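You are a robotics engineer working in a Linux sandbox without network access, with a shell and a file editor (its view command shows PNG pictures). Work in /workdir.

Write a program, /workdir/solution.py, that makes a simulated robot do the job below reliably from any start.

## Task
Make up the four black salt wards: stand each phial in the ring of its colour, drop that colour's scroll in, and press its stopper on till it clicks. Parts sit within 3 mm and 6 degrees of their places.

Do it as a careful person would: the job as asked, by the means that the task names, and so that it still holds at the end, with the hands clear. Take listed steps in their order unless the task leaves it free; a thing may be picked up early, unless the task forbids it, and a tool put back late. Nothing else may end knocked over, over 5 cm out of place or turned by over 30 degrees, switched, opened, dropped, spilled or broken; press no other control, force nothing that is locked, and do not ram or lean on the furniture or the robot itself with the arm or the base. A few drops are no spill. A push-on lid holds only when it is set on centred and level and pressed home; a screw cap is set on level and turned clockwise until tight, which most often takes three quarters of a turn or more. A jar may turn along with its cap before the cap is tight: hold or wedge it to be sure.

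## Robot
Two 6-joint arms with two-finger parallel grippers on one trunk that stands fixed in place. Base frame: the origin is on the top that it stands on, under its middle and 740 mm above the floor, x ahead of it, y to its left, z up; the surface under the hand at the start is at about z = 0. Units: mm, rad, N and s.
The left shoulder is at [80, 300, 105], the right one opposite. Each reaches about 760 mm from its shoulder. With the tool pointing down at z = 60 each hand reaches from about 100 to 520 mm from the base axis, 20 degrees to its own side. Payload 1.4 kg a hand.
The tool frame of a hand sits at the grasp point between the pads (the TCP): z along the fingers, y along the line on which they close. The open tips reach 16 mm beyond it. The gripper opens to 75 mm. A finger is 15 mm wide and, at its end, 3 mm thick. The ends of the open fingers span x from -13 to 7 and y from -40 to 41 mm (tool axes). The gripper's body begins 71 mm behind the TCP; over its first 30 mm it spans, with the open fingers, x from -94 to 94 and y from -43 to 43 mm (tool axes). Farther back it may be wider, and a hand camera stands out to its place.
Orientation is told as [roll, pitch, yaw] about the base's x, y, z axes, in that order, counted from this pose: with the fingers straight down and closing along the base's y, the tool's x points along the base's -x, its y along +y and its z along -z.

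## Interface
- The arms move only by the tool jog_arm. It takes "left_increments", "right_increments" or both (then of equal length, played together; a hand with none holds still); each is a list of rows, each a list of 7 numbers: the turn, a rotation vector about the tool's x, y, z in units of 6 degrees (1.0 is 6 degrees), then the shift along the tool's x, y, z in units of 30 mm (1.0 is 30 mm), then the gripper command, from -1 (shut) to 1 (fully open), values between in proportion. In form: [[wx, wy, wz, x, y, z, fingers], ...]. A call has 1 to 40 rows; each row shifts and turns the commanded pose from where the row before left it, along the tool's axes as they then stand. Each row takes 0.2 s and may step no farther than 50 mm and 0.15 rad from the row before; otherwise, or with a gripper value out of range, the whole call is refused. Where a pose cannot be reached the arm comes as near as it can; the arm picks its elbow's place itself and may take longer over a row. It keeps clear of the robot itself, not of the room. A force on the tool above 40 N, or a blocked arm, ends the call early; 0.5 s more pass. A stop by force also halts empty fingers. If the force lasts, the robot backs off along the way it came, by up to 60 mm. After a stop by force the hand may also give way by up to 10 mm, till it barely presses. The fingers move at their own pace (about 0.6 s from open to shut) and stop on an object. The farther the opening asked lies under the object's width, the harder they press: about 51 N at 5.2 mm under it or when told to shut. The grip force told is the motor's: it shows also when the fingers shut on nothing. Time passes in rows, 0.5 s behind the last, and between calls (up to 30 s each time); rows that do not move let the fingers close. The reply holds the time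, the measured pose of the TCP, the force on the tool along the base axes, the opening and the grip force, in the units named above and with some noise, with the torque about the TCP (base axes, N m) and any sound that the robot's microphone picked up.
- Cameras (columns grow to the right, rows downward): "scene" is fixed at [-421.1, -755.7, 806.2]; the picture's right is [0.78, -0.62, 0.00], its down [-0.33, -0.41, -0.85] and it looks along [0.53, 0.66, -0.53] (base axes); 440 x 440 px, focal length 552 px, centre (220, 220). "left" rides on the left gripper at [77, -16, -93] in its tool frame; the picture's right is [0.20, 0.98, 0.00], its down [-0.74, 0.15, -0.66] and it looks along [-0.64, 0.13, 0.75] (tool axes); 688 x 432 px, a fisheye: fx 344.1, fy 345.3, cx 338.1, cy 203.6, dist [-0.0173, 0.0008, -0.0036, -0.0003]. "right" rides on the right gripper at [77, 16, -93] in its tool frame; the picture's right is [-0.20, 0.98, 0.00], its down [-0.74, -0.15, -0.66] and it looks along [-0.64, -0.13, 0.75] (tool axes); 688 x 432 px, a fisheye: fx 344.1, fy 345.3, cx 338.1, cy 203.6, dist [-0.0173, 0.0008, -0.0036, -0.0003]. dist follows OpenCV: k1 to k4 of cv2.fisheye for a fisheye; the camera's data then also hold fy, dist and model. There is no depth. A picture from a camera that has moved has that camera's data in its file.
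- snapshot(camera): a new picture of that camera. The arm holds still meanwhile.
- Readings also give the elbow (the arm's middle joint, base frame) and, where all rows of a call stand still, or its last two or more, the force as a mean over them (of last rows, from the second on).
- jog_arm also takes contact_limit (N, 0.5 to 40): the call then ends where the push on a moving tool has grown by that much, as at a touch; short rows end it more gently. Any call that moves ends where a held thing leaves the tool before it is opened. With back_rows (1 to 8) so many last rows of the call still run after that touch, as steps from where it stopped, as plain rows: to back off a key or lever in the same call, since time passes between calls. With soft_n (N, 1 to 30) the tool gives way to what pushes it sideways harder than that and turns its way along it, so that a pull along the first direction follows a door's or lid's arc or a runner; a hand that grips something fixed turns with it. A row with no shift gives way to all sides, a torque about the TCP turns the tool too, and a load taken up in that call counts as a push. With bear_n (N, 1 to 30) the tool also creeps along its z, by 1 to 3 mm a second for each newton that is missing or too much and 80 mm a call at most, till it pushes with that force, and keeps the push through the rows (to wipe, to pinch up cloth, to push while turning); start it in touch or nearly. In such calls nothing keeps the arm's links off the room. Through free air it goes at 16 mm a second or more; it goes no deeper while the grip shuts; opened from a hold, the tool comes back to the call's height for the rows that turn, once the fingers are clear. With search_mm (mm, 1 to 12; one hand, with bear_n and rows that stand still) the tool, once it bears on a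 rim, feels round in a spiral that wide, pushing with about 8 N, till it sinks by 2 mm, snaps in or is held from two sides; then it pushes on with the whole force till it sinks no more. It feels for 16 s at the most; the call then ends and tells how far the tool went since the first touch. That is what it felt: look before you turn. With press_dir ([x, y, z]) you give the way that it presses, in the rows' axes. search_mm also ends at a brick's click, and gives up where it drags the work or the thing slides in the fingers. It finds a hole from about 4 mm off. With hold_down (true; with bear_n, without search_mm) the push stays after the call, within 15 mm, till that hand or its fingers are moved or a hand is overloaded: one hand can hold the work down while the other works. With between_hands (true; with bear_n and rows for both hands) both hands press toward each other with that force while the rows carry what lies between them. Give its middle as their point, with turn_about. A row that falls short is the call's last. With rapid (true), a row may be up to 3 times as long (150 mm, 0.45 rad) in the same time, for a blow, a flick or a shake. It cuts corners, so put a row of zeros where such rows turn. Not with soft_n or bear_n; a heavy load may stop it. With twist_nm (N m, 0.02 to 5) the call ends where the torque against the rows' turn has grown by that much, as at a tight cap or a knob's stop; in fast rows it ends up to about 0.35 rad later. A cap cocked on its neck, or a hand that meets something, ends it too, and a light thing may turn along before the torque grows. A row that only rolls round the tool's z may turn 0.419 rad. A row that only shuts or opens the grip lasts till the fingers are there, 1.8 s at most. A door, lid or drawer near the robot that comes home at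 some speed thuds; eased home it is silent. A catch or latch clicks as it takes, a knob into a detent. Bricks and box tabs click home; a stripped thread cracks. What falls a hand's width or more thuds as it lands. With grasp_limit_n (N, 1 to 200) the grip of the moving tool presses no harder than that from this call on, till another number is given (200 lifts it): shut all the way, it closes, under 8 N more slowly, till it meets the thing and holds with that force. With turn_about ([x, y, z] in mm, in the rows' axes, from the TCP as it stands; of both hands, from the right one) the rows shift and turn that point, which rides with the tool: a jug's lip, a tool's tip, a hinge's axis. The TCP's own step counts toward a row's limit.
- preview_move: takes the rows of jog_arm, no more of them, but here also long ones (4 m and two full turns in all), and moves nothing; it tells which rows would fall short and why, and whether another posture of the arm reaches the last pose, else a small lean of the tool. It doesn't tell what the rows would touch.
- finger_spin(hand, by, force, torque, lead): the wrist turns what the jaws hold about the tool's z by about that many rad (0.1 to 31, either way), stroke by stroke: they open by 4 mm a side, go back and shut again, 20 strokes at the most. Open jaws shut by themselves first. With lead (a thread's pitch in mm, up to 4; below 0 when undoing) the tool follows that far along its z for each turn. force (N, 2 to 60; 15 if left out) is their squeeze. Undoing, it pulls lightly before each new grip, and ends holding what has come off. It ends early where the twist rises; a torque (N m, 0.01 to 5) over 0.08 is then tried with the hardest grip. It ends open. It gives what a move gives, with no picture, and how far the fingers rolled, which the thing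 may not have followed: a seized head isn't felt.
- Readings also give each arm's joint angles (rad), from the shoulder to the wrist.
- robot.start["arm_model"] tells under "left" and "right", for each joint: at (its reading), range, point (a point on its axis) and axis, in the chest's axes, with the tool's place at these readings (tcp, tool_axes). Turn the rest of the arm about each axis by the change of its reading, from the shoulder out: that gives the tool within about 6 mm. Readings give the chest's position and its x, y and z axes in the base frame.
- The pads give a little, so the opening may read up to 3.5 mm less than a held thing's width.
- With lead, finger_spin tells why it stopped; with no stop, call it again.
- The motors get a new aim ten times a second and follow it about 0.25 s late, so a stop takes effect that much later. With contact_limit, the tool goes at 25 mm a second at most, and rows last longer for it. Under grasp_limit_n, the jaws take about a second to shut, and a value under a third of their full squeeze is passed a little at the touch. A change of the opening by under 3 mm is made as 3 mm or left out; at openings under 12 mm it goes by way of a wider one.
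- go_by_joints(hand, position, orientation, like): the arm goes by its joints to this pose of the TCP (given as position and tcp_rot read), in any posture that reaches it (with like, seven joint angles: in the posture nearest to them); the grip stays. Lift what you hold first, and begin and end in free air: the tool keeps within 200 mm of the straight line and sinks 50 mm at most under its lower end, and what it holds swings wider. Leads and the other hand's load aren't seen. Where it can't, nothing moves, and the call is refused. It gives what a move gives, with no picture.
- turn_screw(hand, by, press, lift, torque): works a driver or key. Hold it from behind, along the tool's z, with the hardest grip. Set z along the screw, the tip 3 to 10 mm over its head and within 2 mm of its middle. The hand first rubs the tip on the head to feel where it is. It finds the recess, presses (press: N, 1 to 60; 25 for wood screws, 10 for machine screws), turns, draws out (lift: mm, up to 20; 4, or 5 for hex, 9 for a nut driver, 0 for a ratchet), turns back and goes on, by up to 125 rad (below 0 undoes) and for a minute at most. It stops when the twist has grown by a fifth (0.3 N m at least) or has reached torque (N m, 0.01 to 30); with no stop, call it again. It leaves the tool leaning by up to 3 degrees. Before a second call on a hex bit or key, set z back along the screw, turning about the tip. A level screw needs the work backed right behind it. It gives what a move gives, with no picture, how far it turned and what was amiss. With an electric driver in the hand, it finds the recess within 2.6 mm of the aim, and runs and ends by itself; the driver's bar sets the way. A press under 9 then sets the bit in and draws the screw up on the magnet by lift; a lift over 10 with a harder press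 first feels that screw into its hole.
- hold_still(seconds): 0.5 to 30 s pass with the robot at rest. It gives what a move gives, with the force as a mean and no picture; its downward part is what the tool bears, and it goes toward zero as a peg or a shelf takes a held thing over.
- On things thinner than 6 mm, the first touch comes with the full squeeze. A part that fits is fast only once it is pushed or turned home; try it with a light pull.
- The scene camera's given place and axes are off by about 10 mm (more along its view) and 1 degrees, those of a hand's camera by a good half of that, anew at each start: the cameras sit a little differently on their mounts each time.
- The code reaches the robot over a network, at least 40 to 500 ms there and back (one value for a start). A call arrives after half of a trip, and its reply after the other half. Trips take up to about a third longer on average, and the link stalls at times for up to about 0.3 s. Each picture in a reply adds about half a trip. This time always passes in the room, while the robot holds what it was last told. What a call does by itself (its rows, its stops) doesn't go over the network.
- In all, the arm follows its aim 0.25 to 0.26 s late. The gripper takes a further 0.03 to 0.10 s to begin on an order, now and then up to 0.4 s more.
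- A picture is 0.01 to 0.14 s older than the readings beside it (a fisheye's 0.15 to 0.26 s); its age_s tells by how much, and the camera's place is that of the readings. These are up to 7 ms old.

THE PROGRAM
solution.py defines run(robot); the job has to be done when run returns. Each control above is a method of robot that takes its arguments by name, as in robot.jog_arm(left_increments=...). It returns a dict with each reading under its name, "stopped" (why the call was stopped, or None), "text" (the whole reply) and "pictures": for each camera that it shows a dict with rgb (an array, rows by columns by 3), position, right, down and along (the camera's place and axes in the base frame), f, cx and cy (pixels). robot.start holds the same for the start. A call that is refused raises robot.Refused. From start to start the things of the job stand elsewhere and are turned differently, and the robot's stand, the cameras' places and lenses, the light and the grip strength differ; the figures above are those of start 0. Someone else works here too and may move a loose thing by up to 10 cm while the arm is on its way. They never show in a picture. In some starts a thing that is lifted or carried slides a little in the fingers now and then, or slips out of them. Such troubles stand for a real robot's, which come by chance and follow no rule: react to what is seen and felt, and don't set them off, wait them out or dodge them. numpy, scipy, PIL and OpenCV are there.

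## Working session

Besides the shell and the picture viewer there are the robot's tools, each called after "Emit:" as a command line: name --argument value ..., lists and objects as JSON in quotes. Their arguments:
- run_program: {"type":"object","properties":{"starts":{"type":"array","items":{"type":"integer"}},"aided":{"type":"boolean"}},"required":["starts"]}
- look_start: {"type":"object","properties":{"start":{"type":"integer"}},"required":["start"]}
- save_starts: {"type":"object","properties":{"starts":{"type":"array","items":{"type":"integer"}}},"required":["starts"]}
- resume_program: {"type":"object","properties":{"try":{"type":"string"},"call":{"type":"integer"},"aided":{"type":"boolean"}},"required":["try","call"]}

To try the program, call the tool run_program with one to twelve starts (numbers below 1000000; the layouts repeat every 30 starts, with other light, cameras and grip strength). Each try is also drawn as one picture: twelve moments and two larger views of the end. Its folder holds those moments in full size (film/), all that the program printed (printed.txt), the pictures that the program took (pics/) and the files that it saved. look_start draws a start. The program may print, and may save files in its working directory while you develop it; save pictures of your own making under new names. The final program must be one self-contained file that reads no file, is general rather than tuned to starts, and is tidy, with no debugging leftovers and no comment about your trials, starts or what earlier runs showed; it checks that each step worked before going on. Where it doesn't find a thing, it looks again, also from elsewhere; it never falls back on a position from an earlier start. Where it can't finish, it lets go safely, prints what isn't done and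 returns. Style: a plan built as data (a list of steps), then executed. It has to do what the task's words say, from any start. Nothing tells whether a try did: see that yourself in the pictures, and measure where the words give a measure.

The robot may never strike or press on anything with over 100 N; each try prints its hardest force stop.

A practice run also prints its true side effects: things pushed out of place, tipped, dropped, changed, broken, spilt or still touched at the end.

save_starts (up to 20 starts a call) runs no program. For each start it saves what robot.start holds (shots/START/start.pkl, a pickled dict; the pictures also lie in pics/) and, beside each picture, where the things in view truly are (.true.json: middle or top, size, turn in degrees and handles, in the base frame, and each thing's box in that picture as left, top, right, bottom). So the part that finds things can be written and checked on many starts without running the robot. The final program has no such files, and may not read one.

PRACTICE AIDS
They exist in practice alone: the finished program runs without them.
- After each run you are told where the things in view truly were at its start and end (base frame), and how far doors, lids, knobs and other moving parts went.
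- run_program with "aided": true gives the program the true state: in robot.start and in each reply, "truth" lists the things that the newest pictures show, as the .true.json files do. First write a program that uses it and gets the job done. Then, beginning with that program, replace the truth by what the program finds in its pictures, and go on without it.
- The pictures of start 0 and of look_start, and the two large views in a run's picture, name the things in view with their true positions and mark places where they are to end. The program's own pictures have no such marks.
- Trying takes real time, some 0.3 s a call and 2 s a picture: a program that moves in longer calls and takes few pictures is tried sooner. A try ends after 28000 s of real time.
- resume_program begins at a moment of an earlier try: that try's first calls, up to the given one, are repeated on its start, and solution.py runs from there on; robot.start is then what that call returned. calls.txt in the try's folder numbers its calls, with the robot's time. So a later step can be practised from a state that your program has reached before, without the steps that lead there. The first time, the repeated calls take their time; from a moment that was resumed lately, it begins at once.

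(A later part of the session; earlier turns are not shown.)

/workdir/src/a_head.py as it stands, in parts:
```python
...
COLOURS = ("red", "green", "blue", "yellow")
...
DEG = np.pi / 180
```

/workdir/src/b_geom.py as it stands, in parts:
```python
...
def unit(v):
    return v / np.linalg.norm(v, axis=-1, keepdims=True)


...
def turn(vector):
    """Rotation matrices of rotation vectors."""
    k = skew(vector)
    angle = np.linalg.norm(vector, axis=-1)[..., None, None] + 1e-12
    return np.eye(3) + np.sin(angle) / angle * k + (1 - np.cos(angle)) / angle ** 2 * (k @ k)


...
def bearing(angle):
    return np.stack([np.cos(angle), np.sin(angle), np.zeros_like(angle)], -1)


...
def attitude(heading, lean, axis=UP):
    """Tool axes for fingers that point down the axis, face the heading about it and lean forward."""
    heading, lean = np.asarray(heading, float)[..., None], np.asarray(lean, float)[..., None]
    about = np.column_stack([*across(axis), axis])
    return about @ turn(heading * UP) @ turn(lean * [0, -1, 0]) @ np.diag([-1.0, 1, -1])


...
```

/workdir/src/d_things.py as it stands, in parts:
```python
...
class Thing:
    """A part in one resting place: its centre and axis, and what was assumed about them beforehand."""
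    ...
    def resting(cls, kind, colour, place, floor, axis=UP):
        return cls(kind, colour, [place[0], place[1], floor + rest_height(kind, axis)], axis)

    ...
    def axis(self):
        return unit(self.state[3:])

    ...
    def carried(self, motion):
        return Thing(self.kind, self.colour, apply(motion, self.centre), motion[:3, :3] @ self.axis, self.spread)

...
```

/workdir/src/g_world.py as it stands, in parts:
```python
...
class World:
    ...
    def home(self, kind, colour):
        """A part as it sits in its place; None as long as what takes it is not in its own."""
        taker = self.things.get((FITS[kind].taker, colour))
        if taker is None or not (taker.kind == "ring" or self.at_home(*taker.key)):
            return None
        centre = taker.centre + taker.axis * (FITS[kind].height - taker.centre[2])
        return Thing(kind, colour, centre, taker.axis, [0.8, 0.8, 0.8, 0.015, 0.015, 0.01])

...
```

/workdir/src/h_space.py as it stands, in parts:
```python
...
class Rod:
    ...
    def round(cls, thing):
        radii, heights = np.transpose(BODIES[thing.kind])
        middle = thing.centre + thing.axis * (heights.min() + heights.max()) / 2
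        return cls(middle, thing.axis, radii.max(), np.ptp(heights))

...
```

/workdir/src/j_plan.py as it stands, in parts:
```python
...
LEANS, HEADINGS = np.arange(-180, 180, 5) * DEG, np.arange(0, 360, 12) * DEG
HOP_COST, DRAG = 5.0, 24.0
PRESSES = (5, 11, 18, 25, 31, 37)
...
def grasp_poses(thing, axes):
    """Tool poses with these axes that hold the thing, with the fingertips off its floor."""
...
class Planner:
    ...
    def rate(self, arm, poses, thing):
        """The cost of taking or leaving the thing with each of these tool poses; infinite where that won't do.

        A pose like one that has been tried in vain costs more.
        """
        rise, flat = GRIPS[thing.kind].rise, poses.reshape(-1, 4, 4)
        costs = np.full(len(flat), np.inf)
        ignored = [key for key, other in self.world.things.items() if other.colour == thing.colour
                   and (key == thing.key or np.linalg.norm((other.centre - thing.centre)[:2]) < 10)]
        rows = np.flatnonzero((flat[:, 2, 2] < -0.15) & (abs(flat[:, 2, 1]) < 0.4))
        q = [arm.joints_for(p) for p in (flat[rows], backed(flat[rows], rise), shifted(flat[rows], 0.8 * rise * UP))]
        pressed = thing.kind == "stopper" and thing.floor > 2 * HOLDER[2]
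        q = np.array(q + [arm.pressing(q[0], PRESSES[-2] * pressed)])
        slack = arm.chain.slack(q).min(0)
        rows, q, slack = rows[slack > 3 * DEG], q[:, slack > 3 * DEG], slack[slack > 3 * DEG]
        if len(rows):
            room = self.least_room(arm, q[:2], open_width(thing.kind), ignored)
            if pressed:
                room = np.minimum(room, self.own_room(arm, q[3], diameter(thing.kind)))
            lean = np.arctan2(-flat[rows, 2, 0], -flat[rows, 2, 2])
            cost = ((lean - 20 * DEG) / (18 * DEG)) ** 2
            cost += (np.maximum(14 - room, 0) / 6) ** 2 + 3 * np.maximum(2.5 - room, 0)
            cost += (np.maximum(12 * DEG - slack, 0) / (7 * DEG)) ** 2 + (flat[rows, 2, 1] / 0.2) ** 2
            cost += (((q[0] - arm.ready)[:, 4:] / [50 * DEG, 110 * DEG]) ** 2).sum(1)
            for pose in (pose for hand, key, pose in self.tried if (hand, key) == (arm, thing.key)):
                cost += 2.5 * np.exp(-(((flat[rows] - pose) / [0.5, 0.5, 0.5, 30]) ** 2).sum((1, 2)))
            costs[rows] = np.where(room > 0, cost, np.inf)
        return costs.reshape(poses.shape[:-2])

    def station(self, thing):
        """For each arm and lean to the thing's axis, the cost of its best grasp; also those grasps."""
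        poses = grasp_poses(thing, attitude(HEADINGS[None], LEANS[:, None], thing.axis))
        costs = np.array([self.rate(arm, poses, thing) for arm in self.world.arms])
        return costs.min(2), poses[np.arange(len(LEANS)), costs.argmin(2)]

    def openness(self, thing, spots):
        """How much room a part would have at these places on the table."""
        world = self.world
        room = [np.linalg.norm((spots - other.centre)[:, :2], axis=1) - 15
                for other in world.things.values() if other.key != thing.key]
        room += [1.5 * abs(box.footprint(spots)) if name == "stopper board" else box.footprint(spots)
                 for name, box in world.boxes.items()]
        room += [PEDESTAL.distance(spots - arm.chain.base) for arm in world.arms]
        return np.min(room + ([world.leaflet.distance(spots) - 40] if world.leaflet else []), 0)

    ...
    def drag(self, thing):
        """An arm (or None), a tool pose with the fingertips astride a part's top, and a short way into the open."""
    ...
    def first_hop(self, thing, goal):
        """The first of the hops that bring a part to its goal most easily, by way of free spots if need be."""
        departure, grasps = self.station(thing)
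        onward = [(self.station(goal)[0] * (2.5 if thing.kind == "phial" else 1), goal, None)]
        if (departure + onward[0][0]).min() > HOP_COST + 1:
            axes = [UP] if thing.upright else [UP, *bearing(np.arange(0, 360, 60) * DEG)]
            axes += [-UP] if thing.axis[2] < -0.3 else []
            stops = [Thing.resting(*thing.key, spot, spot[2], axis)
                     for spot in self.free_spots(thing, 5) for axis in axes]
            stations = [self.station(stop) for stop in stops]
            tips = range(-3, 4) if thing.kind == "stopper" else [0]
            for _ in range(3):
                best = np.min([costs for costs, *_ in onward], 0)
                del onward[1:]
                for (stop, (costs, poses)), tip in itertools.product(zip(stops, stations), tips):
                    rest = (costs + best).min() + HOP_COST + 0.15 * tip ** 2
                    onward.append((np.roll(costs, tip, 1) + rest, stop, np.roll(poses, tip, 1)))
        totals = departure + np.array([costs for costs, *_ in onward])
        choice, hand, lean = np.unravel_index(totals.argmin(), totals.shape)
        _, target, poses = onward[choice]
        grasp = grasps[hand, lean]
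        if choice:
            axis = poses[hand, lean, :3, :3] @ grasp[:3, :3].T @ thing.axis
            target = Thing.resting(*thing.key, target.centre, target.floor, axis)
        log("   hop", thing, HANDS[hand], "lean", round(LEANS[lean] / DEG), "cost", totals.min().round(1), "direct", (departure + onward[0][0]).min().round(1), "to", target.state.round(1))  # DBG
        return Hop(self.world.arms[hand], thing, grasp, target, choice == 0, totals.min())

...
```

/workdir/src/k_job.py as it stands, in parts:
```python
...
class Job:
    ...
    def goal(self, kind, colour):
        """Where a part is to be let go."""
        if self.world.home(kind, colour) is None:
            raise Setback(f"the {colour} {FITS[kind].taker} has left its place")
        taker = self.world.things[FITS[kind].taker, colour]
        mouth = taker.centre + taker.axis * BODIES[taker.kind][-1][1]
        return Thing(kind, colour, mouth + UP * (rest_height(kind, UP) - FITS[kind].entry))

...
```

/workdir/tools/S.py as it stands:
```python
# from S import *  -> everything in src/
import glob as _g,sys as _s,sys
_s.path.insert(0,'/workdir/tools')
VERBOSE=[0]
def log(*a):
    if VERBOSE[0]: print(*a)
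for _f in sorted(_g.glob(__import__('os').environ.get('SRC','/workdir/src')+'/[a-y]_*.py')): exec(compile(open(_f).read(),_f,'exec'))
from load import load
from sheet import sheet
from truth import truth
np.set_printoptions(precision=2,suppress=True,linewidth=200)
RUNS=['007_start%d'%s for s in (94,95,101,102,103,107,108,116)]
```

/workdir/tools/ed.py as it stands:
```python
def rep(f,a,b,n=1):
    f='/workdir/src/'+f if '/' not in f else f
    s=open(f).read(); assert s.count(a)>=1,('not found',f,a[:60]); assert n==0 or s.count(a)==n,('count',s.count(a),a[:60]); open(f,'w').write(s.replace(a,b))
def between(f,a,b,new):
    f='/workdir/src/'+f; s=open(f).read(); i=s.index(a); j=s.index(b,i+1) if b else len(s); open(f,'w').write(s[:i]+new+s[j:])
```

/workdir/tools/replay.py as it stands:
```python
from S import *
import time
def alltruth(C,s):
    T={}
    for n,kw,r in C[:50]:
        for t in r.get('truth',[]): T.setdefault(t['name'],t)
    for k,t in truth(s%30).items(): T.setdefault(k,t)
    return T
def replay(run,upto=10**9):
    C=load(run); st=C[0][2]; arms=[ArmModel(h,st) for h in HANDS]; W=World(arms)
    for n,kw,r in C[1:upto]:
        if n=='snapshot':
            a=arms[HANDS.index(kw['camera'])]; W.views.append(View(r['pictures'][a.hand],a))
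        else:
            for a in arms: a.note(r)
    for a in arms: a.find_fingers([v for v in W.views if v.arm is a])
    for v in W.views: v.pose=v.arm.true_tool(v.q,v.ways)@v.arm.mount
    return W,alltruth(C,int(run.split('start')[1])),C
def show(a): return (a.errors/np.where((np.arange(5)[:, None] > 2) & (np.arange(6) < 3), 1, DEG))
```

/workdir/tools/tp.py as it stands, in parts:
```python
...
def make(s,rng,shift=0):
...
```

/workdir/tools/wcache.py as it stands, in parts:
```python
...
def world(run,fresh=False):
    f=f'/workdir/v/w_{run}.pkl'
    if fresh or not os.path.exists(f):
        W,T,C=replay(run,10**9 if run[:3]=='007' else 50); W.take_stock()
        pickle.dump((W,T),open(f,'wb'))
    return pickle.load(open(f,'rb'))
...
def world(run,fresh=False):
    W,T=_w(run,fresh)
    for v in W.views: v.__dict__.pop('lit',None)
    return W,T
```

```bash
cd /workdir && cat src/d_things.py src/g_world.py
```

```text
# ---------------------------------------------------------------- the parts

@dataclass
class Patch:
    """A coloured convex piece of a round part, as (radius, height) pairs; a core at either end hides some of it."""
    profile: list
    cores: list = ()
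    white: bool = False

    @property
    def height(self):
        return np.mean([height for _, height in self.profile])


@dataclass
class Fit:
    """How a kind of part is put in: into what, how deep, how exactly, and at what height its centre ends."""
    taker: str
    entry: float
    tolerance: float
    height: float


BODIES = {
    "ring": [(21.8, 0)],
    "phial": [(12.6, -50), (12.6, 50)],
    "scroll": [(6.75, -18.05), (7.7, -17.1), (7.7, 17.1), (6.75, 18.05)],
    "stopper": [(8.5, -14), (13.2, -6), (13.2, 6), (9, 8.2), (4, 9)],
}
PATCHES = {
    "ring": [Patch([(21.8, 0)], [[(14.4, 0.01)]])],
    "phial": [Patch([(12.54, -16.4), (12.54, 4)], [[(12.54, 4.01)], [(12.54, -16.41)]]),
              Patch([(12.72, 46), (12.72, 50)], [[(10.3, 50.01)]], white=True)],
    "scroll": [Patch(BODIES["scroll"])],
    "stopper": [Patch(BODIES["stopper"][1:], [[(9.7, -6.01), (8.5, -14)]])],
}
SALT, NECK = Patch([(11, -48), (11, -19)]), Patch([(11, 12), (11, 42)])
FITS = {"phial": Fit("ring", 22, 0.6, 60), "scroll": Fit("phial", 14, 1.1, 80), "stopper": Fit("phial", 8, 0.8, 115.6)}
HOLDER, RING_PITCH = np.array([224.0, 68, 32]), 54.0
BOARDS = {"phial board": np.array([290.0, 240, 18]), "stopper board": np.array([290.0, 150, 18])}
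LEAFLET, LEAFLET_LEAN = np.array([40.0, 430, 282]), 20 * DEG
BOARD_TOP = 18.0
SEATS = {"phial board": 4.0, "holder": 10.0}
FLOORS = {"ring": [HOLDER[2]], "phial": [*SEATS.values(), 0], "scroll": [0, BOARD_TOP], "stopper": [0, BOARD_TOP]}
TILTS = {"ring": [], "phial": [65, 90], "scroll": [90], "stopper": [63, 90, 131, 180]}
CIRCLE = bearing(np.arange(40) * 2 * np.pi / 40)[:, :2]

# One finger in the tool frame, y counted from its pad: the edges that the hand camera sees, and its bulk.
FINGER_OUTLINE = np.array([[-32.8, 1, -15], [-5.4, 0, 15.6], [6.3, 0.1, 16], [6.3, 2.8, 16], [6.3, 7.6, -11.3],
                           [6.3, 17.5, -35]])
FINGER_BULK = np.vstack([FINGER_OUTLINE[1:4], [[7, 29, -60], [7, 0, -60], [-72, 0, -60], [-72, 20, -60]]])
PAD = np.array([0, 0, 7.0])


def rest_height(kind, axis):
    """How far a part's centre lies above its lowest point."""
    return max(radius * max(1 - axis[2] ** 2, 0) ** 0.5 - height * axis[2] for radius, height in BODIES[kind])


def outline(eye, centre, axis, profile):
    """The corners of a round convex body's outline as seen from the eye."""
    circle = CIRCLE @ across(axis)
    points = np.concatenate([centre + height * axis + radius * circle for radius, height in profile])
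    look, rays = unit(centre - eye), points - eye
    flat = rays @ across(look).T / (rays @ look)[:, None]
    return points[cv2.convexHull(np.float32(flat * 1000), returnPoints=False)[:, 0]]


def subdivide(line, counts):
    """Evenly spread points on each piece of a polyline, each with a second point just behind it."""
    counts = np.maximum(np.asarray(counts, int), 1)
    piece = np.repeat(np.arange(len(counts)), counts)
    share = (np.arange(len(piece)) - (np.cumsum(counts) - counts)[piece] + 0.5) / counts[piece]
    return line[piece, None] + (share[:, None] + [0, 0.01])[..., None] * (line[piece + 1] - line[piece])[:, None]


class Thing:
    """A part in one resting place: its centre and axis, and what was assumed about them beforehand."""

    def __init__(self, kind, colour, centre, axis=UP, spread=None):
        self.kind, self.colour = kind, colour
        self.state = self.expected = np.r_[centre, axis]
        if abs(axis[2]) > 0.99:
            level = [0.4, 0.01, 0.01, 0.01]
        elif self.leaning:
            level = [5, 0.15, 0.15, 0.15]
        else:
            level = [0.5, 0.15, 0.15, 0.04 if kind == "stopper" else 0.01]
        self.spread = np.array([20, 20, *level] if spread is None else spread, float)

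    @classmethod
    def resting(cls, kind, colour, place, floor, axis=UP):
        return cls(kind, colour, [place[0], place[1], floor + rest_height(kind, axis)], axis)

    def __str__(self):
        return f"{self.colour} {self.kind}"

    @property
    def key(self):
        return self.kind, self.colour

    @property
    def centre(self):
        return self.state[:3]

    @property
    def axis(self):
        return unit(self.state[3:])

    @property
    def upright(self):
        return self.axis[2] > np.cos(12 * DEG)

    @property
    def leaning(self):
        return self.kind == "phial" and 0.1 < self.axis[2] < 0.95

    def carried(self, motion):
        return Thing(self.kind, self.colour, apply(motion, self.centre), motion[:3, :3] @ self.axis, self.spread)

    @property
    def floor(self):
        return self.centre[2] - rest_height(self.kind, self.axis)

    def in_line(self, thing, eye):
        return unit(self.centre - eye) @ unit(thing.centre - eye) > 0.75

    def hides(self, thing, eye):
        nearer = np.linalg.norm(self.centre - eye) < np.linalg.norm(thing.centre - eye)
        return self.kind != "ring" and nearer and self.in_line(thing, eye)

    def silhouette(self, eye):
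        return outline(eye, self.centre, self.axis, BODIES[self.kind])

    def shapes(self, eye, patch):
        """The outline of a patch and that of a core in front of it."""
        height = (eye - self.centre) @ self.axis
        cores = [core for core in patch.cores if (height - core[0][1]) * (core[0][1] - patch.height) > 0]
        return [outline(eye, self.centre, self.axis, profile) for profile in (patch.profile, *cores)]
# ---------------------------------------------------------------- what lies on the table

def postures(kind, tilt):
    """The axes of a part that lies with this tilt."""
    turns = np.arange(0, np.pi if kind == "scroll" else 2 * np.pi, 20 * DEG)
    return np.cos(tilt * DEG) * UP + np.sin(tilt * DEG) * bearing(turns if tilt < 180 else turns[:1])


def on_ray(view, pixel, kind, colour, floor, axis=UP):
    """A part resting on this floor whose colour shows at this pixel; None if that is off the table."""
    ray, patch = view.rays(pixel), PATCHES[kind][0].height * axis
    reach = (floor + rest_height(kind, axis) + patch[2] - view.eye[2]) / min(ray[2], -1e-3)
    return Thing.resting(kind, colour, view.eye + reach * ray - patch, floor, axis) if 0 < reach < 520 else None


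def likeness(verdicts):
    """The mean match of some pictures, each counting as much as it has in view."""
    return sum(match * share for match, share, _ in verdicts) / (sum(share for _, share, _ in verdicts) + 0.1)


def support(thing, witnesses):
    """How well a thing's colour matches some pictures, and the thing moved to where they show it."""
    for _ in range(3):
        verdicts = [view.overlap(thing, clear) for view, clear in witnesses]
        shifts = [shift for match, share, shift in verdicts if share > 0.5 and match > 0.05]
        shift = np.median(shifts, 0) if shifts else np.zeros(3)
        if np.linalg.norm(shift) < 0.7:
            break
        thing = thing.carried(frame(position=shift))
    return likeness(verdicts), thing


def polish(match, thing, witnesses):
    """Shift and turn a thing in small steps as long as its match grows."""
    for _ in range(8):
        turns = [UP] * int(abs(thing.axis[2]) < 0.9) + [np.cross(UP, thing.axis) / 2] * int(thing.leaning)
        trials = [Thing(*thing.key, thing.centre + 2 * way, thing.axis) for way in bearing(np.arange(4) * 90 * DEG)]
        trials += [Thing.resting(*thing.key, thing.centre, thing.floor, turn(angle * DEG * about) @ thing.axis)
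                   for about in turns for angle in (10, -10)]
        matches = [likeness([view.overlap(trial, clear) for view, clear in witnesses]) for trial in trials]
        if max(matches) < match + 0.003:
            break
        match, thing = max(matches), trials[np.argmax(matches)]
    return match, thing, witnesses


def sharpness(thing, witnesses):
    """How much of a thing's outline these pictures show as edges."""
    shares = np.array([view.overlap(thing, clear)[1] for view, clear in witnesses])
    sightings = [view.measure(thing, clear, (4, 2.5, 2), (2, 2, 2, 0.08, 0.08)) for view, clear in witnesses]
    return shares @ [sighting.quality if sighting else 0 for sighting in sightings] / (shares.sum() + 0.1)


def distinct(guesses, count):
    """The best guesses, each (score, thing, ...), that differ in their place or their axis."""
    kept = []
    for guess in sorted(guesses, key=lambda guess: -guess[0]):
        if all(np.linalg.norm((guess[1].state - other[1].state) / [8, 8, 8, 1, 1, 1]) > 1 for other in kept):
            kept.append(guess)
    return kept[:count]


class World:
    """The parts' poses, kept up to date from every picture."""

    def __init__(self, arms):
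        self.arms = arms
        self.things, self.boxes, self.leaflet = {}, {}, None
        self.views, self.sightings, self.last_seen = [], [], {}

    @property
    def left_limit(self):
        """How far to the left the room is known to be free: a little beyond the arm, the phials and their board."""
        phials = [thing for thing in (self.last_seen | self.things).values() if thing.kind == "phial" and thing.upright]
        limits = [self.arms[0].chain.base[1] + 100, *(phial.centre[1] + 120 for phial in phials)]
        board = self.boxes.get("phial board")
        return max(limits + [board.pose[1, 3] + board.size[1] / 2 + 115] if board else limits)

    @property
    def riders(self):
        """The rings, and the parts that stand in the holder."""
        return [thing for thing in self.things.values()
                if thing.kind == "ring" or self.floor_at(thing.centre) == HOLDER[2]]

    def home(self, kind, colour):
        """A part as it sits in its place; None as long as what takes it is not in its own."""
        taker = self.things.get((FITS[kind].taker, colour))
        if taker is None or not (taker.kind == "ring" or self.at_home(*taker.key)):
            return None
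        centre = taker.centre + taker.axis * (FITS[kind].height - taker.centre[2])
        return Thing(kind, colour, centre, taker.axis, [0.8, 0.8, 0.8, 0.015, 0.015, 0.01])

    def at_home(self, kind, colour):
        home, thing = self.home(kind, colour), self.things.get((kind, colour))
        return bool(home and thing and np.linalg.norm(home.centre - thing.centre) < 5)

    def loose(self, colour):
        """The keys of a colour's parts that are neither in their places nor in a hand."""
        held = {arm.load.key for arm in self.arms if arm.load}
        return {(kind, colour) for kind in FITS if not self.at_home(kind, colour)} - held

    def views_of(self, things):
        """The pictures that confirm any of these things."""
        return [sighting.view for sighting in self.sightings if sighting.thing in things]

    def others(self, thing):
        return [other for other in self.things.values() if other.key != thing.key] + list(self.boxes.values())

    def forget(self, key):
        if key in self.things:
            self.last_seen[key] = self.things.pop(key)

    def floor_at(self, place, margin=0):
        """The height of what lies under a place, with the boxes grown by the margin."""
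        return max([0] + [box.size[2] for box in self.boxes.values() if box.footprint(place) < margin])

    def floors_for(self, kind, place):
        """The heights at which a part may stand about there; phials may stand in sockets."""
        tops = {self.floor_at(place, margin) for margin in (-20, 20)}
        under = {name for name, box in self.boxes.items() if box.footprint(place) < 20}
        unknown = SEATS.keys() - self.boxes.keys()
        return tops | {seat for name, seat in SEATS.items() if kind == "phial" and name in (under or unknown)}

    def fit_holder(self, views):
        """Enter the holder, from the rings on its top; tells whether they are all known.

        A single ring that is missing is taken to be on that free place in the row which looks most like it.
        """
        rings = np.array([thing.centre for thing in self.things.values() if thing.kind == "ring"])
        if len(rings) < len(COLOURS) - 1:
            return False
        row = np.linalg.svd(rings - rings.mean(0))[2][0]
        for colour in (colour for colour in COLOURS if ("ring", colour) not in self.things):
            places = [ring + side * RING_PITCH * row for ring in rings for side in (1, -1)]
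            gaps = np.linalg.norm(np.array(places)[:, None] - rings, axis=2) / RING_PITCH
            guesses = [Thing("ring", colour, place) for place, gap in zip(places, gaps)
                       if gap.min() > 0.5 and gap.max() < 3.5]
            matches = [support(guess, self.witnesses(guess, views))[0] for guess in guesses]
            if max(matches, default=0) < 0.15:
                return False
            self.things["ring", colour] = guesses[np.argmax(matches)]
            rings = np.vstack([rings, self.things["ring", colour].centre])
        self.boxes["holder"] = Box(frame(turn(np.arctan2(row[1], row[0]) * UP), rings.mean(0) * [1, 1, 0.5]), HOLDER)
        return True

    def carry_along(self, riders):
        """Enter parts that have moved as one body, once two of them have been found again."""
        pairs = [(old.centre, self.things[old.key].centre) for old in riders if old.key in self.things]
        if len(pairs) > 1:
            (first, first_now), (last, last_now) = pairs[0], pairs[-1]
            if abs(np.linalg.norm(last - first) - np.linalg.norm(last_now - first_now)) < 4:
                rotation = turn(angle_about(UP, last - first, last_now - first_now) * UP)
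                motion = frame(rotation, (first_now - rotation @ first) * [1, 1, 0])
                for old in riders:
                    self.things.setdefault(old.key, Thing(*old.key, apply(motion, old.centre)))

    def rough_sightings(self, view):
        """Upright parts that one picture shows by their shape alone, before the arms are calibrated."""
        clear = view.open
        for colour in COLOURS:
            for pixel, area in view.blobs(colour):
                guesses = []
                for kind in BODIES:
                    thing = on_ray(view, pixel, kind, colour, np.mean(FLOORS[kind]))
                    printed = kind != "ring" and view.on_paper(pixel, area)
                    if thing is None or printed or view.overlap(thing, clear)[1] < 0.9:
                        continue
                    scale = np.sqrt(view.render(thing, PATCHES[kind][0])[1].sum() / area)
                    if 0.85 < scale < 1.25:
                        thing.state = np.r_[view.eye + (thing.centre - view.eye) * scale, UP]
                        thing.state[:3] += view.overlap(thing, clear)[2]
                        guesses.append((view.overlap(thing, clear)[0], thing))
                score, thing = max(guesses, key=lambda guess: guess[0], default=(0, None))
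                sighting = view.measure(thing, clear, (4, 3, 2), (8, 8, 8, 0.06, 0.06)) if score > 0.7 else None
                if sighting:
                    yield sighting

    def calibrate(self):
        """A first fit of the arms' errors, from parts that several pictures agree on."""
        for view in self.views:
            view.place()
        rough, agreed = [s for view in self.views for s in self.rough_sightings(view)], []
        for kind, colour in itertools.product(BODIES, COLOURS):
            same = [s for s in rough if (s.thing.kind, s.thing.colour) == (kind, colour)]
            groups = [[t for t in same if np.linalg.norm(t.thing.centre - s.thing.centre) < 45] for s in same]
            group = max(groups, key=len, default=[])
            if len(group) > 1:
                place = np.median([s.thing.centre for s in group], 0)
                thing = Thing.resting(kind, colour, place, np.mean(FLOORS[kind]))
                thing.spread[2] += np.ptp(FLOORS[kind])
                agreed += [replace(s, thing=thing) for s in group]
        for tolerance in (60, 20, 8, 4):
            adjust(self.arms, agreed, 2, tolerance)
        for view in self.views:
            view.place()

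    def take_stock(self):
        """Find everything in the pictures so far; a first pass over the upright parts serves to calibrate the arms."""
        self.calibrate()
        for least, tilted in ((0.55, False), (0.45, True)):
            self.things, self.sightings = {}, []
            self.boxes = find_boards(self.views)
            self.leaflet = find_leaflet(self.views, self.boxes.values())
            self.search(self.views, set(itertools.product(BODIES, COLOURS)), least, tilted)
            for _ in range(2):
                self.fit_holder(self.views)
                self.refit()
        self.fit_holder(self.views)

    def renew(self, views):
        """Find the boards, the leaflet and all loose parts anew, in fresh pictures of the whole table."""
        self.boxes |= find_boards(views)
        self.leaflet = find_leaflet(views, self.boxes.values()) or self.leaflet
        loose = set().union(*map(self.loose, COLOURS))
        for key in loose:
            self.forget(key)
        self.search(views, loose, 0.45)

    def seeds(self, kind, colour, views):
        """Each patch of the part's colour that nothing else accounts for: an upright guess, the view and the pixel."""
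        known = [thing for thing in self.things.values() if thing.colour == colour]
        floors = set(FLOORS[kind])
        if kind != "ring" and (kind, colour) in self.last_seen:
            floors |= {BOARD_TOP, HOLDER[2]}
        for view in views:
            for (pixel, area), floor in itertools.product(view.blobs(shade(kind, colour), known), floors):
                thing = on_ray(view, pixel, kind, colour, floor)
                if thing is None or (kind != "ring" and floor not in self.floors_for(kind, thing.centre)):
                    continue
                printed = self.leaflet and self.leaflet.distance(np.linspace(view.eye, thing.centre, 40)).min() < -12
                broadside = Thing(kind, colour, thing.centre, across(unit(thing.centre - view.eye))[0])
                areas = [view.render(guess, PATCHES[kind][0])[1].sum() for guess in (thing, broadside)]
                if not printed and 0.1 * areas[0] < area < 1.7 * max(areas):
                    yield thing, view, pixel

    def witnesses(self, thing, views):
        """The nearest pictures of a thing's place, each with the pixels that count for it."""
        facing = [view for view in views if sample(view.open, view.pixels(thing.centre))]
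        facing.sort(key=lambda view: np.linalg.norm(view.eye - thing.centre))
        return [(view, view.clear(thing, self.others(thing))) for view in facing[:6]]

    def find(self, kind, colour, views, tilted):
        """The pose of a part that fits these pictures best, and how well it fits."""
        guesses, tried = [], []
        for seed, origin, pixel in self.seeds(kind, colour, views):
            if all(np.linalg.norm(seed.centre - place) > 6 for place in tried):
                tried.append(seed.centre)
                witnesses = self.witnesses(seed, views)
                guesses.append((*support(seed, witnesses), witnesses, origin, pixel))
        upright = distinct(guesses, 4)
        finalists = [polish(*guess[:3]) for guess in upright]
        for tilt in TILTS[kind] if tilted else ():
            guesses = []
            for (_, seed, witnesses, origin, pixel), axis in itertools.product(upright, postures(kind, tilt)):
                thing = Thing.resting(kind, colour, seed.centre, seed.floor, axis)
                if kind == "phial":
                    thing = on_ray(origin, pixel, kind, colour, self.floor_at(seed.centre), axis) or thing
                guesses.append((*support(thing, witnesses), witnesses))
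            finalists += [polish(*guess) for guess in distinct(guesses, 3)]
        usual = self.last_seen[kind, colour].axis if (kind, colour) in self.last_seen else UP
        verdicts = [((match + sharpness(thing, witnesses)) / 2 - 0.04 * (thing.axis @ usual < 0.8), thing)
                    for match, thing, witnesses in finalists if match > 0.25]
        return max(verdicts, key=lambda verdict: verdict[0], default=(0, None))

    def search(self, views, wanted, least, any_pose=True):
        """Enter those of the wanted parts that these pictures show, the plainest first."""
        for tilted, enough in ((False, 0.78), (any_pose, least)):
            for colour in COLOURS:
                while missing := [kind for kind in BODIES if (kind, colour) in wanted - self.things.keys()]:
                    guesses = [self.find(kind, colour, views, tilted) for kind in missing]
                    score, thing = max(guesses, key=lambda guess: guess[0])
                    if score < enough:
                        break
                    self.things[thing.key] = thing
                    self.sightings += filter(None, (self.sight(view, thing) for view in views if self.sightings))
                    thing.score = score  # DBG
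                    log("   found", thing, round(score, 2), thing.state.round(2))  # DBG
        adjust(self.arms, self.sightings)

    def reconsider(self, thing):
        """Find a part anew if the latest picture leaves any doubt about it, with earlier ones if it hasn't moved."""
        view, views = self.views[-1], self.views_of([thing])
        if view not in views:
            views = [view]
        elif thing.upright and view.overlap(thing, view.clear(thing, self.others(thing)))[0] > 0.65:
            return
        else:
            self.sightings = [sighting for sighting in self.sightings if sighting.thing is not thing]
        self.forget(thing.key)
        self.search(views, self.loose(thing.colour), 0.55)

    def sight(self, view, thing):
        """The thing as this picture shows it, if it is about where it should be."""
        if np.linalg.norm(thing.centre - view.eye) > 450 or unit(thing.centre - view.eye) @ view.pose[:3, 2] < 0.5:
            return None
        clear = view.clear(thing, self.others(thing))
        if view.overlap(thing, clear)[1] < 0.15:
            mouth_near = thing.kind == "phial" and np.linalg.norm(thing.centre + 50 * thing.axis - view.eye) < 220
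            for any_edge in (False, True) if mouth_near else ():
                sighting = view.measure(thing, clear, (4, 2, 2), (2, 2, 0.3, 0.01, 0.01), any_edge)
                if sighting and sighting.quality > 0.5:
                    return sighting
            return None
        match, moved = support(thing, [(view, clear)])
        for guess in (thing, moved) if match > 0.2 else ():
            sighting = view.measure(guess, clear, (4, 2.5, 2))
            if sighting:
                return replace(sighting, thing=thing)
        return None

    def refit(self):
        """Measure every part anew in every picture so far."""
        sightings = [self.sight(view, thing) for view in self.views for thing in self.things.values()]
        self.sightings = [sighting for sighting in sightings if sighting]
        adjust(self.arms, self.sightings, 3)
        for view in self.views:
            view.place()

    def observe(self, view):
        """Take in a new picture."""
        self.views.append(view)
        self.sightings += filter(None, (self.sight(view, thing) for thing in self.things.values()))
        adjust(self.arms, self.sightings)
        log("   view", len(self.views) - 1, " ".join(f"{s.thing.colour[0]}{s.thing.kind[:2]}:{s.misfit:.0f}" for s in self.sightings if s.view is view), (view.slack / DEG).round(2))  # DBG
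        self.sightings = [sighting for sighting in self.sightings if sighting.view is not view or sighting.misfit < 8]

    def votes(self, thing, views):
        """How many more of these pictures show the thing where it should be than show that place without it."""
        total = 0
        for view in views:
            clear = view.clear(thing, self.others(thing))
            match, share, _ = view.overlap(thing, clear)
            if view in self.views_of([thing]):
                total += 1
            elif share > 0.25:
                tint = view.tint(thing, clear) if thing.kind == "scroll" and thing.floor > HOLDER[2] else 0
                total += 1 if match > 0.3 or tint > 0.11 else -int(tint < 0.04)
                log("   votes", thing, round(match, 2), round(share, 2), round(tint, 2))  # DBG
        return total
```

```bash
cd /workdir && cat tools/ed.py tools/mk.py tools/t12.py; sed -n 1,60p tools/tp.py; ls runs/038_start2002 runs/038_start2065
```

```text
def rep(f,a,b,n=1):
    f='/workdir/src/'+f if '/' not in f else f
    s=open(f).read(); assert s.count(a)>=1,('not found',f,a[:60]); assert n==0 or s.count(a)==n,('count',s.count(a),a[:60]); open(f,'w').write(s.replace(a,b))
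def between(f,a,b,new):
    f='/workdir/src/'+f; s=open(f).read(); i=s.index(a); j=s.index(b,i+1) if b else len(s); open(f,'w').write(s[:i]+new+s[j:])
# mk.py RUN COLOUR VIEW.. : picture beside its colour mask
from S import *
import os
C=load(sys.argv[1]); S_=[r for n,kw,r in C if n=='snapshot']; rows=[]
class R: start=C[0][2]
for n in map(int,sys.argv[3:]):
    (h,p),=S_[n]['pictures'].items(); v=View(p,Arm(R,h)); im=v.image.copy(); im[v.mask(sys.argv[2])]=(255,0,255); rows.append(np.hstack([v.image,im]))
os.system('rm -f ../v/a.png'); cv2.imwrite('../v/a.png',np.vstack(rows)[...,::-1])
from replay import *
import pickle
def compare(W,T):
    P=[];Q=[];N=[]
    for (k,c),th in W.things.items():
        t=T.get(str(th))
        if t: P.append(th.centre-th.axis*{'stopper':2.5,'scroll':0}.get(k,0)); Q.append(t['centre']); N.append(th)
    R=[th.centre for (k,c),th in W.things.items() if k=='ring']
    if len(R)==4: P.append(np.mean(R,0)-16*UP); Q.append(T['soapstone holder']['centre']); N.append('holder')
    P=np.array(P);Q=np.array(Q)
    f=lambda x:((P-[350,0,0])@turn(UP*x[2]/400).T+[350+x[0],x[1],0]-Q)
    x=least_squares(lambda x:f(x).ravel(),np.zeros(3),loss='cauchy').x
    return x,dict(zip(map(str,N),f(x)))
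if __name__=='__main__':
  for run in sys.argv[1:] or RUNS:
    W,T,C=replay(run,10**9 if run[:3]=='007' else 50); t=t0=t1=time.time(); W.take_stock(); S=W.sightings; keys=set(itertools.product(BODIES,COLOURS))
    x,E=compare(W,T)
    print(run,'%.1fs'%(time.time()-t1),len(S),'misfit',np.percentile([s.misfit for s in S],[50,90,100]),'gauge',x)
    if len(W.boxes)<3 or not W.leaflet: print('   BOXES',list(W.boxes),bool(W.leaflet))
    for k in sorted(keys):
        th=W.things.get(k); t=T.get(f'{k[1]} {k[0]}',{})
        if th is None: print('  MISSING',k,t); continue
        e=E.get(str(th),np.zeros(3)); tilt=np.degrees(np.arccos(th.axis[2]))
        th.score=getattr(th,"score",0)
        if th.score<.7 or abs(e).max()>(2.5 if k[0]!="phial" else 6) or abs(tilt-t.get('tilt',0))>6: print('  ',th,round(th.score,2),e.round(1),'n',sum(s.thing is th for s in S),'tilt %.0f'%tilt,t.get('tilt'))
# tp.py SEED STARTS.. : pure planning on truth worlds (seed>0: things shifted at random)
from S import *
import pickle,time
class R: pass
def make(s,rng,shift=0):
    R.start=pickle.load(open(f'/workdir/shots/{s}/start.pkl','rb')); J=Job(R); W=J.world; T=truth(s)
    box=lambda t,size,d=0: Box(frame(turn((t['yaw']+d)*DEG*UP),t['centre']),size)
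    for n in BOARDS: W.boxes[n]=box(T[n],BOARDS[n],90)
    H=W.boxes['holder']=box(T['soapstone holder'],HOLDER)
    if 'ward set leaflet' in T:
        t=T['ward set leaflet']; W.leaflet=Box(frame(turn((t['yaw']+90)*DEG*UP),np.multiply(t['centre'],[1,1,0]))@frame(turn([0,LEAFLET_LEAN,0]),[-96.5,0,0])@frame(position=LEAFLET*[.5,0,.5]),LEAFLET)
    for i,c in zip(rng.permutation(4),COLOURS): W.things['ring',c]=Thing('ring',c,apply(H.pose,np.array([(i-1.5)*54,0,16])))
    for k,c in itertools.product(FITS,COLOURS):
        t=T.get(f'{c} {k}')
        if not t: continue
        a=np.cos(t['tilt']*DEG)*UP+np.sin(t['tilt']*DEG)*bearing(rng.uniform(0,6.3))
        p=np.array(t['centre']); W.things[k,c]=Thing.resting(k,c,p,(4 if k=="phial" else W.floor_at(p)),a)
    for key,t in list(W.things.items()):
        if shift and t.kind in('stopper','scroll') and rng.random()<.6:
            for _ in range(30):
                p=t.centre+rng.uniform(40,100)*bearing(rng.uniform(0,6.3))
                if min(np.linalg.norm((p-o.centre)[:2]) for o in W.things.values())>40 and W.floor_at(p,20)==W.floor_at(p,-20)==round(t.floor) and min(np.linalg.norm((p-a.chain.base)[:2]) for a in J.arms)>90 and p[0]>110 and (not W.leaflet or W.leaflet.distance(p)>25 and p[0]<W.leaflet.pose[0,3]):
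                    W.things[key]=Thing(*key,p,t.axis); break
    for a in J.arms: a.q=a.polar(*PARKED[a.hand])
    return J
def play(J):
    W,P=J.world,J.planner; out=[]
    def go(arm,pose):
        o=J.arms[1-J.arms.index(arm)]; o.q=o.polar(*PARKED[o.hand]); arm.q=P.route(arm,arm.joints_for(pose[None])[0])[-1]
    for k,c in itertools.product(FITS,COLOURS):
        if (k,c) not in W.things: continue
        t0=W.things[k,c]; cs=[]
        try:
            for n in range(5):
                t=W.things[k,c]; g=J.goal(k,c)
                h=min((P.first_hop(Thing(k,c,t.centre,e*t.axis),g) for e in ((1,-1) if k=='scroll' and not t.upright else (1,))),key=lambda h:h.cost)
                cs.append(h.arm.hand[0]+'%.0f'%h.cost)
                if not np.isfinite(h.cost): raise Setback('no grasp')
                a=h.arm; a.width=a.opening=open_width(k); go(a,backed(h.grasp,GRIPS[k].rise)); del W.things[k,c]
                a.load=h.thing.carried(np.linalg.inv(h.grasp)); a.width=diameter(k); a.opening=0; a.q=a.joints_for(shifted(h.grasp,.8*GRIPS[k].rise*UP)[None])[0]
                p=P.placing(a,h.target); go(a,shifted(p,(FITS[k].entry+16 if h.final else .8*GRIPS[k].rise)*UP))
                a.load=None; a.width=a.opening=open_width(k); a.q=a.joints_for(backed(p,GRIPS[k].rise)[None])[0]
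                if h.final: break
                ax=h.target.axis
                if k=='stopper' and ax[2]>.9: ax=UP
                W.things[k,c]=Thing.resting(k,c,h.target.centre,h.target.floor,ax)
            else: raise Setback('too many hops')
            if len(cs)>1 and t0.upright or len(cs)>2 or h.cost>6: out.append(f'{k[:2]}{t0.centre[:2].round()} t{np.arccos(t0.axis[2])/DEG:.0f} '+'>'.join(cs))
        except Setback as e:
            out.append(f'FAIL {t0} {t0.state.round(1)} {cs} {e}')
            for a in J.arms: a.q=a.polar(*PARKED[a.hand]); a.load=None
        W.things[k,c]=W.home(k,c)
    return out
if __name__=='__main__':
    seed=int(sys.argv[1])
    for s in map(int,sys.argv[2:]):
        t=time.time(); print(s,'; '.join(play(make(s,np.random.default_rng(seed*100+s),seed))),'%.0fs'%(time.time()-t),flush=True)
runs/038_start2002:
calls.00
calls.01
calls.02
calls.03
calls.txt
film.png
log.txt
printed.txt
solution.py

runs/038_start2065:
calls.00
calls.01
calls.02
calls.03
calls.txt
film.png
log.txt
printed.txt
solution.py
```

```bash
cd /workdir && cp -r src runs/src_ctx12a && cd tools && python3 - <<'E'
from ed import *
rep('j_plan.py','''HOP_COST, DRAG = 5.0, 24.0''','''HOP_COST, DRAG, SLANT = 5.0, 24.0, 30 * DEG''')
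rep('j_plan.py','''(flat[:, 2, 2] < -0.15) & (abs(flat[:, 2, 1]) < 0.4))''','''(flat[:, 2, 2] < -0.15) & (thing.upright | (abs(flat[:, 2, 1]) < 0.4)))''')
between('j_plan.py','    def station(self, thing):','    def openness','''    def station(self, thing, slants=(0,)):
        """For each arm and lean to the thing's axis, the cost of its best grasp; also those grasps."""
        axes = attitude(HEADINGS[None], LEANS[:, None], thing.axis)
        axes = np.hstack([turn(slant * np.cross(axes[..., 1], thing.axis)) @ axes for slant in slants])
        poses = grasp_poses(thing, axes)
        costs = np.array([self.rate(arm, poses, thing) for arm in self.world.arms])
        return costs.min(2), poses[np.arange(len(LEANS)), costs.argmin(2)]

''')
rep('j_plan.py','''        departure, grasps = self.station(thing)
''','''        departure, grasps = self.station(thing)
        if thing.upright and not np.isfinite(departure).any():
            departure, grasps = self.station(thing, (SLANT, -SLANT))
''')
rep('j_plan.py','''            axis = poses[hand, lean, :3, :3] @ grasp[:3, :3].T @ thing.axis
''','''            axis = poses[hand, lean, :3, :3] @ unit(thing.axis @ grasp[:3, :3] * [1, 0, 1])
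''')
E
cat > t50.py <<'E'
from tp import *
J=make(25,np.random.default_rng(0)); W=J.world;P=J.planner
for k in ('phial','scroll'):
    for c in COLOURS: W.things[k,c]=W.home(k,c)
a=J.arms[1]
for az in (-30,0,21,60):
  for r in (70,76,80,84,92,98):
    t=W.things['stopper','blue']=Thing.resting('stopper','blue',a.chain.base+r*bearing(az*DEG),0)
    t0=time.time(); h=P.first_hop(t,J.goal('stopper','blue'))
    d=P.drag(t)
    print(az,r,h.cost.round(1),h.final,h.grasp[:3,2].round(2),h.grasp[:3,3].round(1),(t.carried(np.linalg.inv(h.grasp)).state).round(1),h.target.axis.round(2),'drag',d[0] and d[1][:3,2].round(2),'%.1f'%(time.time()-t0))
E
python3 t50.py
```

```text
-30 70 inf True [ 0.   -0.5   0.87] [ 120.6 -330.     5.8] [ 0.  -0.2  9.6 -0.   0.5  0.9] [0. 0. 1.] drag None 2.2
-30 76 37.3 True [-0.66 -0.06 -0.75] [ 132.4 -337.4   27.9] [-2.8  3.2 14.8  0.4 -0.5 -0.8] [0. 0. 1.] drag None 2.1
-30 80 32.9 True [-0.2   0.59 -0.78] [ 131.3 -345.9   28.1] [-2.3 -3.1 14.9  0.4  0.5 -0.8] [0. 0. 1.] drag None 2.1
-30 84 28.8 True [-0.62  0.01 -0.78] [ 138.9 -342.1   28.1] [-2.3  3.1 14.9  0.4 -0.5 -0.8] [0. 0. 1.] drag None 2.1
-30 92 19.3 False [-0.5  -0.07 -0.86] [ 144.7 -345.3   27.8] [-0.4  2.6 14.5  0.1 -0.5 -0.9] [-0.09 -0.15  0.98] drag [ 0.15  0.48 -0.87] 2.1
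-30 98 25.0 True [-0.28 -0.2  -0.94] [ 147.6 -347.    23.9] [-0.2  0.  10.5  0.3 -0.  -0.9] [0. 0. 1.] drag [ 0.15  0.48 -0.87] 1.7
0 70 inf True [ 0.   -0.5   0.87] [ 130.  -295.     5.8] [ 0.  -0.2  9.6 -0.   0.5  0.9] [0. 0. 1.] drag None 2.2
0 76 inf True [ 0.   -0.5   0.87] [ 136.  -295.     5.8] [ 0.  -0.2  9.6 -0.   0.5  0.9] [0. 0. 1.] drag None 2.2
0 80 33.9 True [-0.51 -0.36 -0.78] [ 145.1 -296.4   28.1] [-2.3  3.1 14.9  0.4 -0.5 -0.8] [0. 0. 1.] drag None 2.2
0 84 30.5 True [-0.51  0.36 -0.78] [ 149.1 -303.6   28.1] [-2.3 -3.1 14.9  0.4  0.5 -0.8] [0. 0. 1.] drag None 2.2
0 92 21.5 True [-0.18  0.59 -0.78] [ 153.8 -305.9   28.5] [ 2.4 -3.3 15.2 -0.4  0.5 -0.8] [0. 0. 1.] drag None 2.3
0 98 26.2 True [-0.21 -0.37 -0.91] [ 160.1 -296.3   23.6] [-0.2  0.  10.5  0.4  0.  -0.9] [0. 0. 1.] drag None 1.8
21 70 inf True [ 0.   -0.5   0.87] [ 125.4 -269.9    5.8] [ 0.  -0.2  9.6 -0.   0.5  0.9] [0. 0. 1.] drag None 2.3
21 76 inf True [ 0.   -0.5   0.87] [ 131.  -267.8    5.8] [ 0.  -0.2  9.6 -0.   0.5  0.9] [0. 0. 1.] drag None 2.3
21 80 32.0 True [-0.55  0.18 -0.81] [ 140.2 -273.1   28.2] [-1.8 -3.  14.9  0.3  0.5 -0.8] [0. 0. 1.] drag None 2.3
21 84 27.1 True [-0.26 -0.48 -0.84] [ 141.  -265.1   28.2] [-1.3  2.9 14.9  0.2 -0.5 -0.8] [0. 0. 1.] drag None 2.3
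21 92 17.3 True [-0.04 -0.52 -0.85] [ 146.3 -261.8   28.2] [ 0.9  2.8 14.8 -0.2 -0.5 -0.9] [0. 0. 1.] drag None 2.3
21 98 25.0 True [-0.23  0.25 -0.94] [ 153.8 -267.4   23.9] [-0.2  0.  10.5  0.3  0.  -0.9] [0. 0. 1.] drag None 1.8
60 70 inf True [ 0.   -0.5   0.87] [  95.  -234.4    5.8] [ 0.  -0.2  9.6 -0.   0.5  0.9] [0. 0. 1.] drag None 2.3
60 76 inf True [ 0.   -0.5   0.87] [  98.  -229.2    5.8] [ 0.  -0.2  9.6 -0.   0.5  0.9] [0. 0. 1.] drag None 2.3
60 80 25.5 True [-0.54 -0.63 -0.56] [ 105.4 -224.4   26.7] [ 4.7  3.6 14.  -0.7 -0.5 -0.6] [0. 0. 1.] drag None 2.3
60 84 21.3 True [-0.27 -0.78 -0.56] [ 104.7 -219.4   26.7] [ 4.7 -3.6 14.  -0.7  0.5 -0.6] [0. 0. 1.] drag None 2.3
60 92 16.1 True [-0.24 -0.73 -0.64] [ 108.4 -213.    20.9] [ 0.4  0.  10.3 -0.8  0.  -0.6] [0. 0. 1.] drag None 1.9
60 98 13.5 True [-0.24 -0.73 -0.64] [ 111.4 -207.8   20.9] [ 0.4  0.  10.3 -0.8  0.  -0.6] [0. 0. 1.] drag [-0.5   0.   -0.87] 1.9
```

```bash
cd /workdir && cat runs/038_start2002/printed.txt | head -20; grep -n "found\|fingers" runs/038_start2002/log.txt | head -50; cd tools && python3 mk.py 038_start2002 yellow 13 14 20
```

```text
setback: the yellow phial is nowhere to be seen
setback: the yellow phial is nowhere to be seen
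setback: the yellow phial is nowhere to be seen
setback: the yellow phial is not where it seemed
setback: the yellow phial is not where it seemed
setback: the yellow phial is nowhere to be seen
setback: the yellow phial is nowhere to be seen
not done: stand the yellow phial
not done: drop the yellow scroll
not done: press the yellow stopper
1:fingers [1.2 2.5 7.4]
2:fingers [-3.2  0.9  6.9]
6:   found red stopper 0.94 [ 473.73 -127.4    32.      0.      0.      1.  ]
7:   found red phial 0.85 [452.96 360.4   54.     0.     0.     1.  ]
8:   found green stopper 0.93 [ 334.55 -278.43   14.      0.      0.      1.  ]
9:   found blue scroll 0.84 [ 455.24 -274.79   18.05    0.      0.      1.  ]
10:   found yellow stopper 0.93 [ 383.33 -143.96   32.      0.      0.      1.  ]
11:   found red scroll 0.69 [195.85 -75.7   18.05   0.     0.     1.  ]
12:   found green phial 0.68 [387.25 451.61  54.     0.     0.     1.  ]
13:   found green ring 0.65 [336.06   5.29  32.     0.     0.     1.  ]
14:   found green scroll 0.58 [402.46 -60.56  18.05   0.     0.     1.  ]
15:   found blue phial 0.77 [320.13 361.9   54.     0.     0.     1.  ]
16:   found blue stopper 0.64 [ 169.96 -152.19   14.      0.      0.      1.  ]
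17:   found yellow scroll 0.77 [ 360.74 -100.52   36.05    0.      0.      1.  ]
18:   found yellow ring 0.68 [345.99  58.    32.     0.     0.     1.  ]
22:   found red stopper 0.95 [ 473.12 -126.62   32.      0.      0.      1.  ]
23:   found red phial 0.85 [452.61 360.87  54.     0.     0.     1.  ]
24:   found red scroll 0.78 [191.92 -81.7   18.05   0.     0.     1.  ]
25:   found green stopper 0.93 [ 334.96 -282.1    14.      0.      0.      1.  ]
26:   found green ring 0.79 [334.05   7.52  32.     0.     0.     1.  ]
27:   found blue stopper 0.88 [ 168.21 -158.56   14.      0.      0.      1.  ]
28:   found blue scroll 0.84 [ 456.97 -275.9    18.05    0.      0.      1.  ]
29:   found blue phial 0.8 [318.87 365.03  54.     0.     0.     1.  ]
30:   found yellow stopper 0.93 [ 381.29 -145.92   32.      0.      0.      1.  ]
31:   found yellow scroll 0.87 [ 358.19 -103.06   36.05    0.      0.      1.  ]
32:   found green phial 0.79 [388.03 452.09  54.     0.     0.     1.  ]
33:   found green scroll 0.71 [399.83 -61.31  18.05   0.     0.     1.  ]
34:   found yellow ring 0.71 [345.27  61.01  32.     0.     0.     1.  ]
39:   found yellow ring 0.79 [346.41  60.3   32.     0.     0.     1.  ]
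40:   found green ring 0.74 [334.28   6.61  32.     0.     0.     1.  ]
41:   found blue ring 0.72 [371.67 165.58  32.     0.     0.     1.  ]
44:   found green ring 0.8 [335.15   7.98  32.     0.     0.     1.  ]
45:   found yellow ring 0.79 [346.    60.03  32.     0.     0.     1.  ]
48:   found green ring 0.83 [334.25   7.84  32.     0.     0.     1.  ]
49:   found yellow ring 0.74 [346.39  60.09  32.     0.     0.     1.  ]
264:   found red stopper 0.95 [ 472.56 -125.98   32.      0.      0.      1.  ]
265:   found green stopper 0.84 [ 334.45 -280.8    14.      0.      0.      1.  ]
266:   found blue scroll 0.85 [ 456.1  -274.59   18.05    0.      0.      1.  ]
267:   found blue stopper 0.85 [ 168.83 -159.67   14.      0.      0.      1.  ]
268:   found yellow stopper 0.93 [ 381.05 -144.95   32.      0.      0.      1.  ]
269:   found yellow scroll 0.85 [ 357.73 -101.78   36.05    0.      0.      1.  ]
270:   found red scroll 0.73 [192.38 -80.32  18.05   0.     0.     1.  ]
271:   found green scroll 0.72 [399.63 -60.61  18.05   0.     0.     1.  ]
490:   found yellow stopper 0.93 [ 380.8  -144.56   32.      0.      0.      1.  ]
491:   found yellow scroll 0.86 [ 357.53 -102.05   36.05    0.      0.      1.  ]
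595:   found yellow stopper 0.93 [ 380.76 -144.56   32.      0.      0.      1.  ]
596:   found yellow scroll 0.86 [ 357.52 -101.7    36.05    0.      0.      1.  ]
656:   found yellow stopper 0.89 [ 380.55 -144.62   32.      0.      0.      1.  ]
657:   found yellow scroll 0.84 [ 357.26 -102.13   36.05    0.      0.      1.  ]
761:   found yellow stopper 0.93 [ 380.69 -144.74   32.      0.      0.      1.  ]
```

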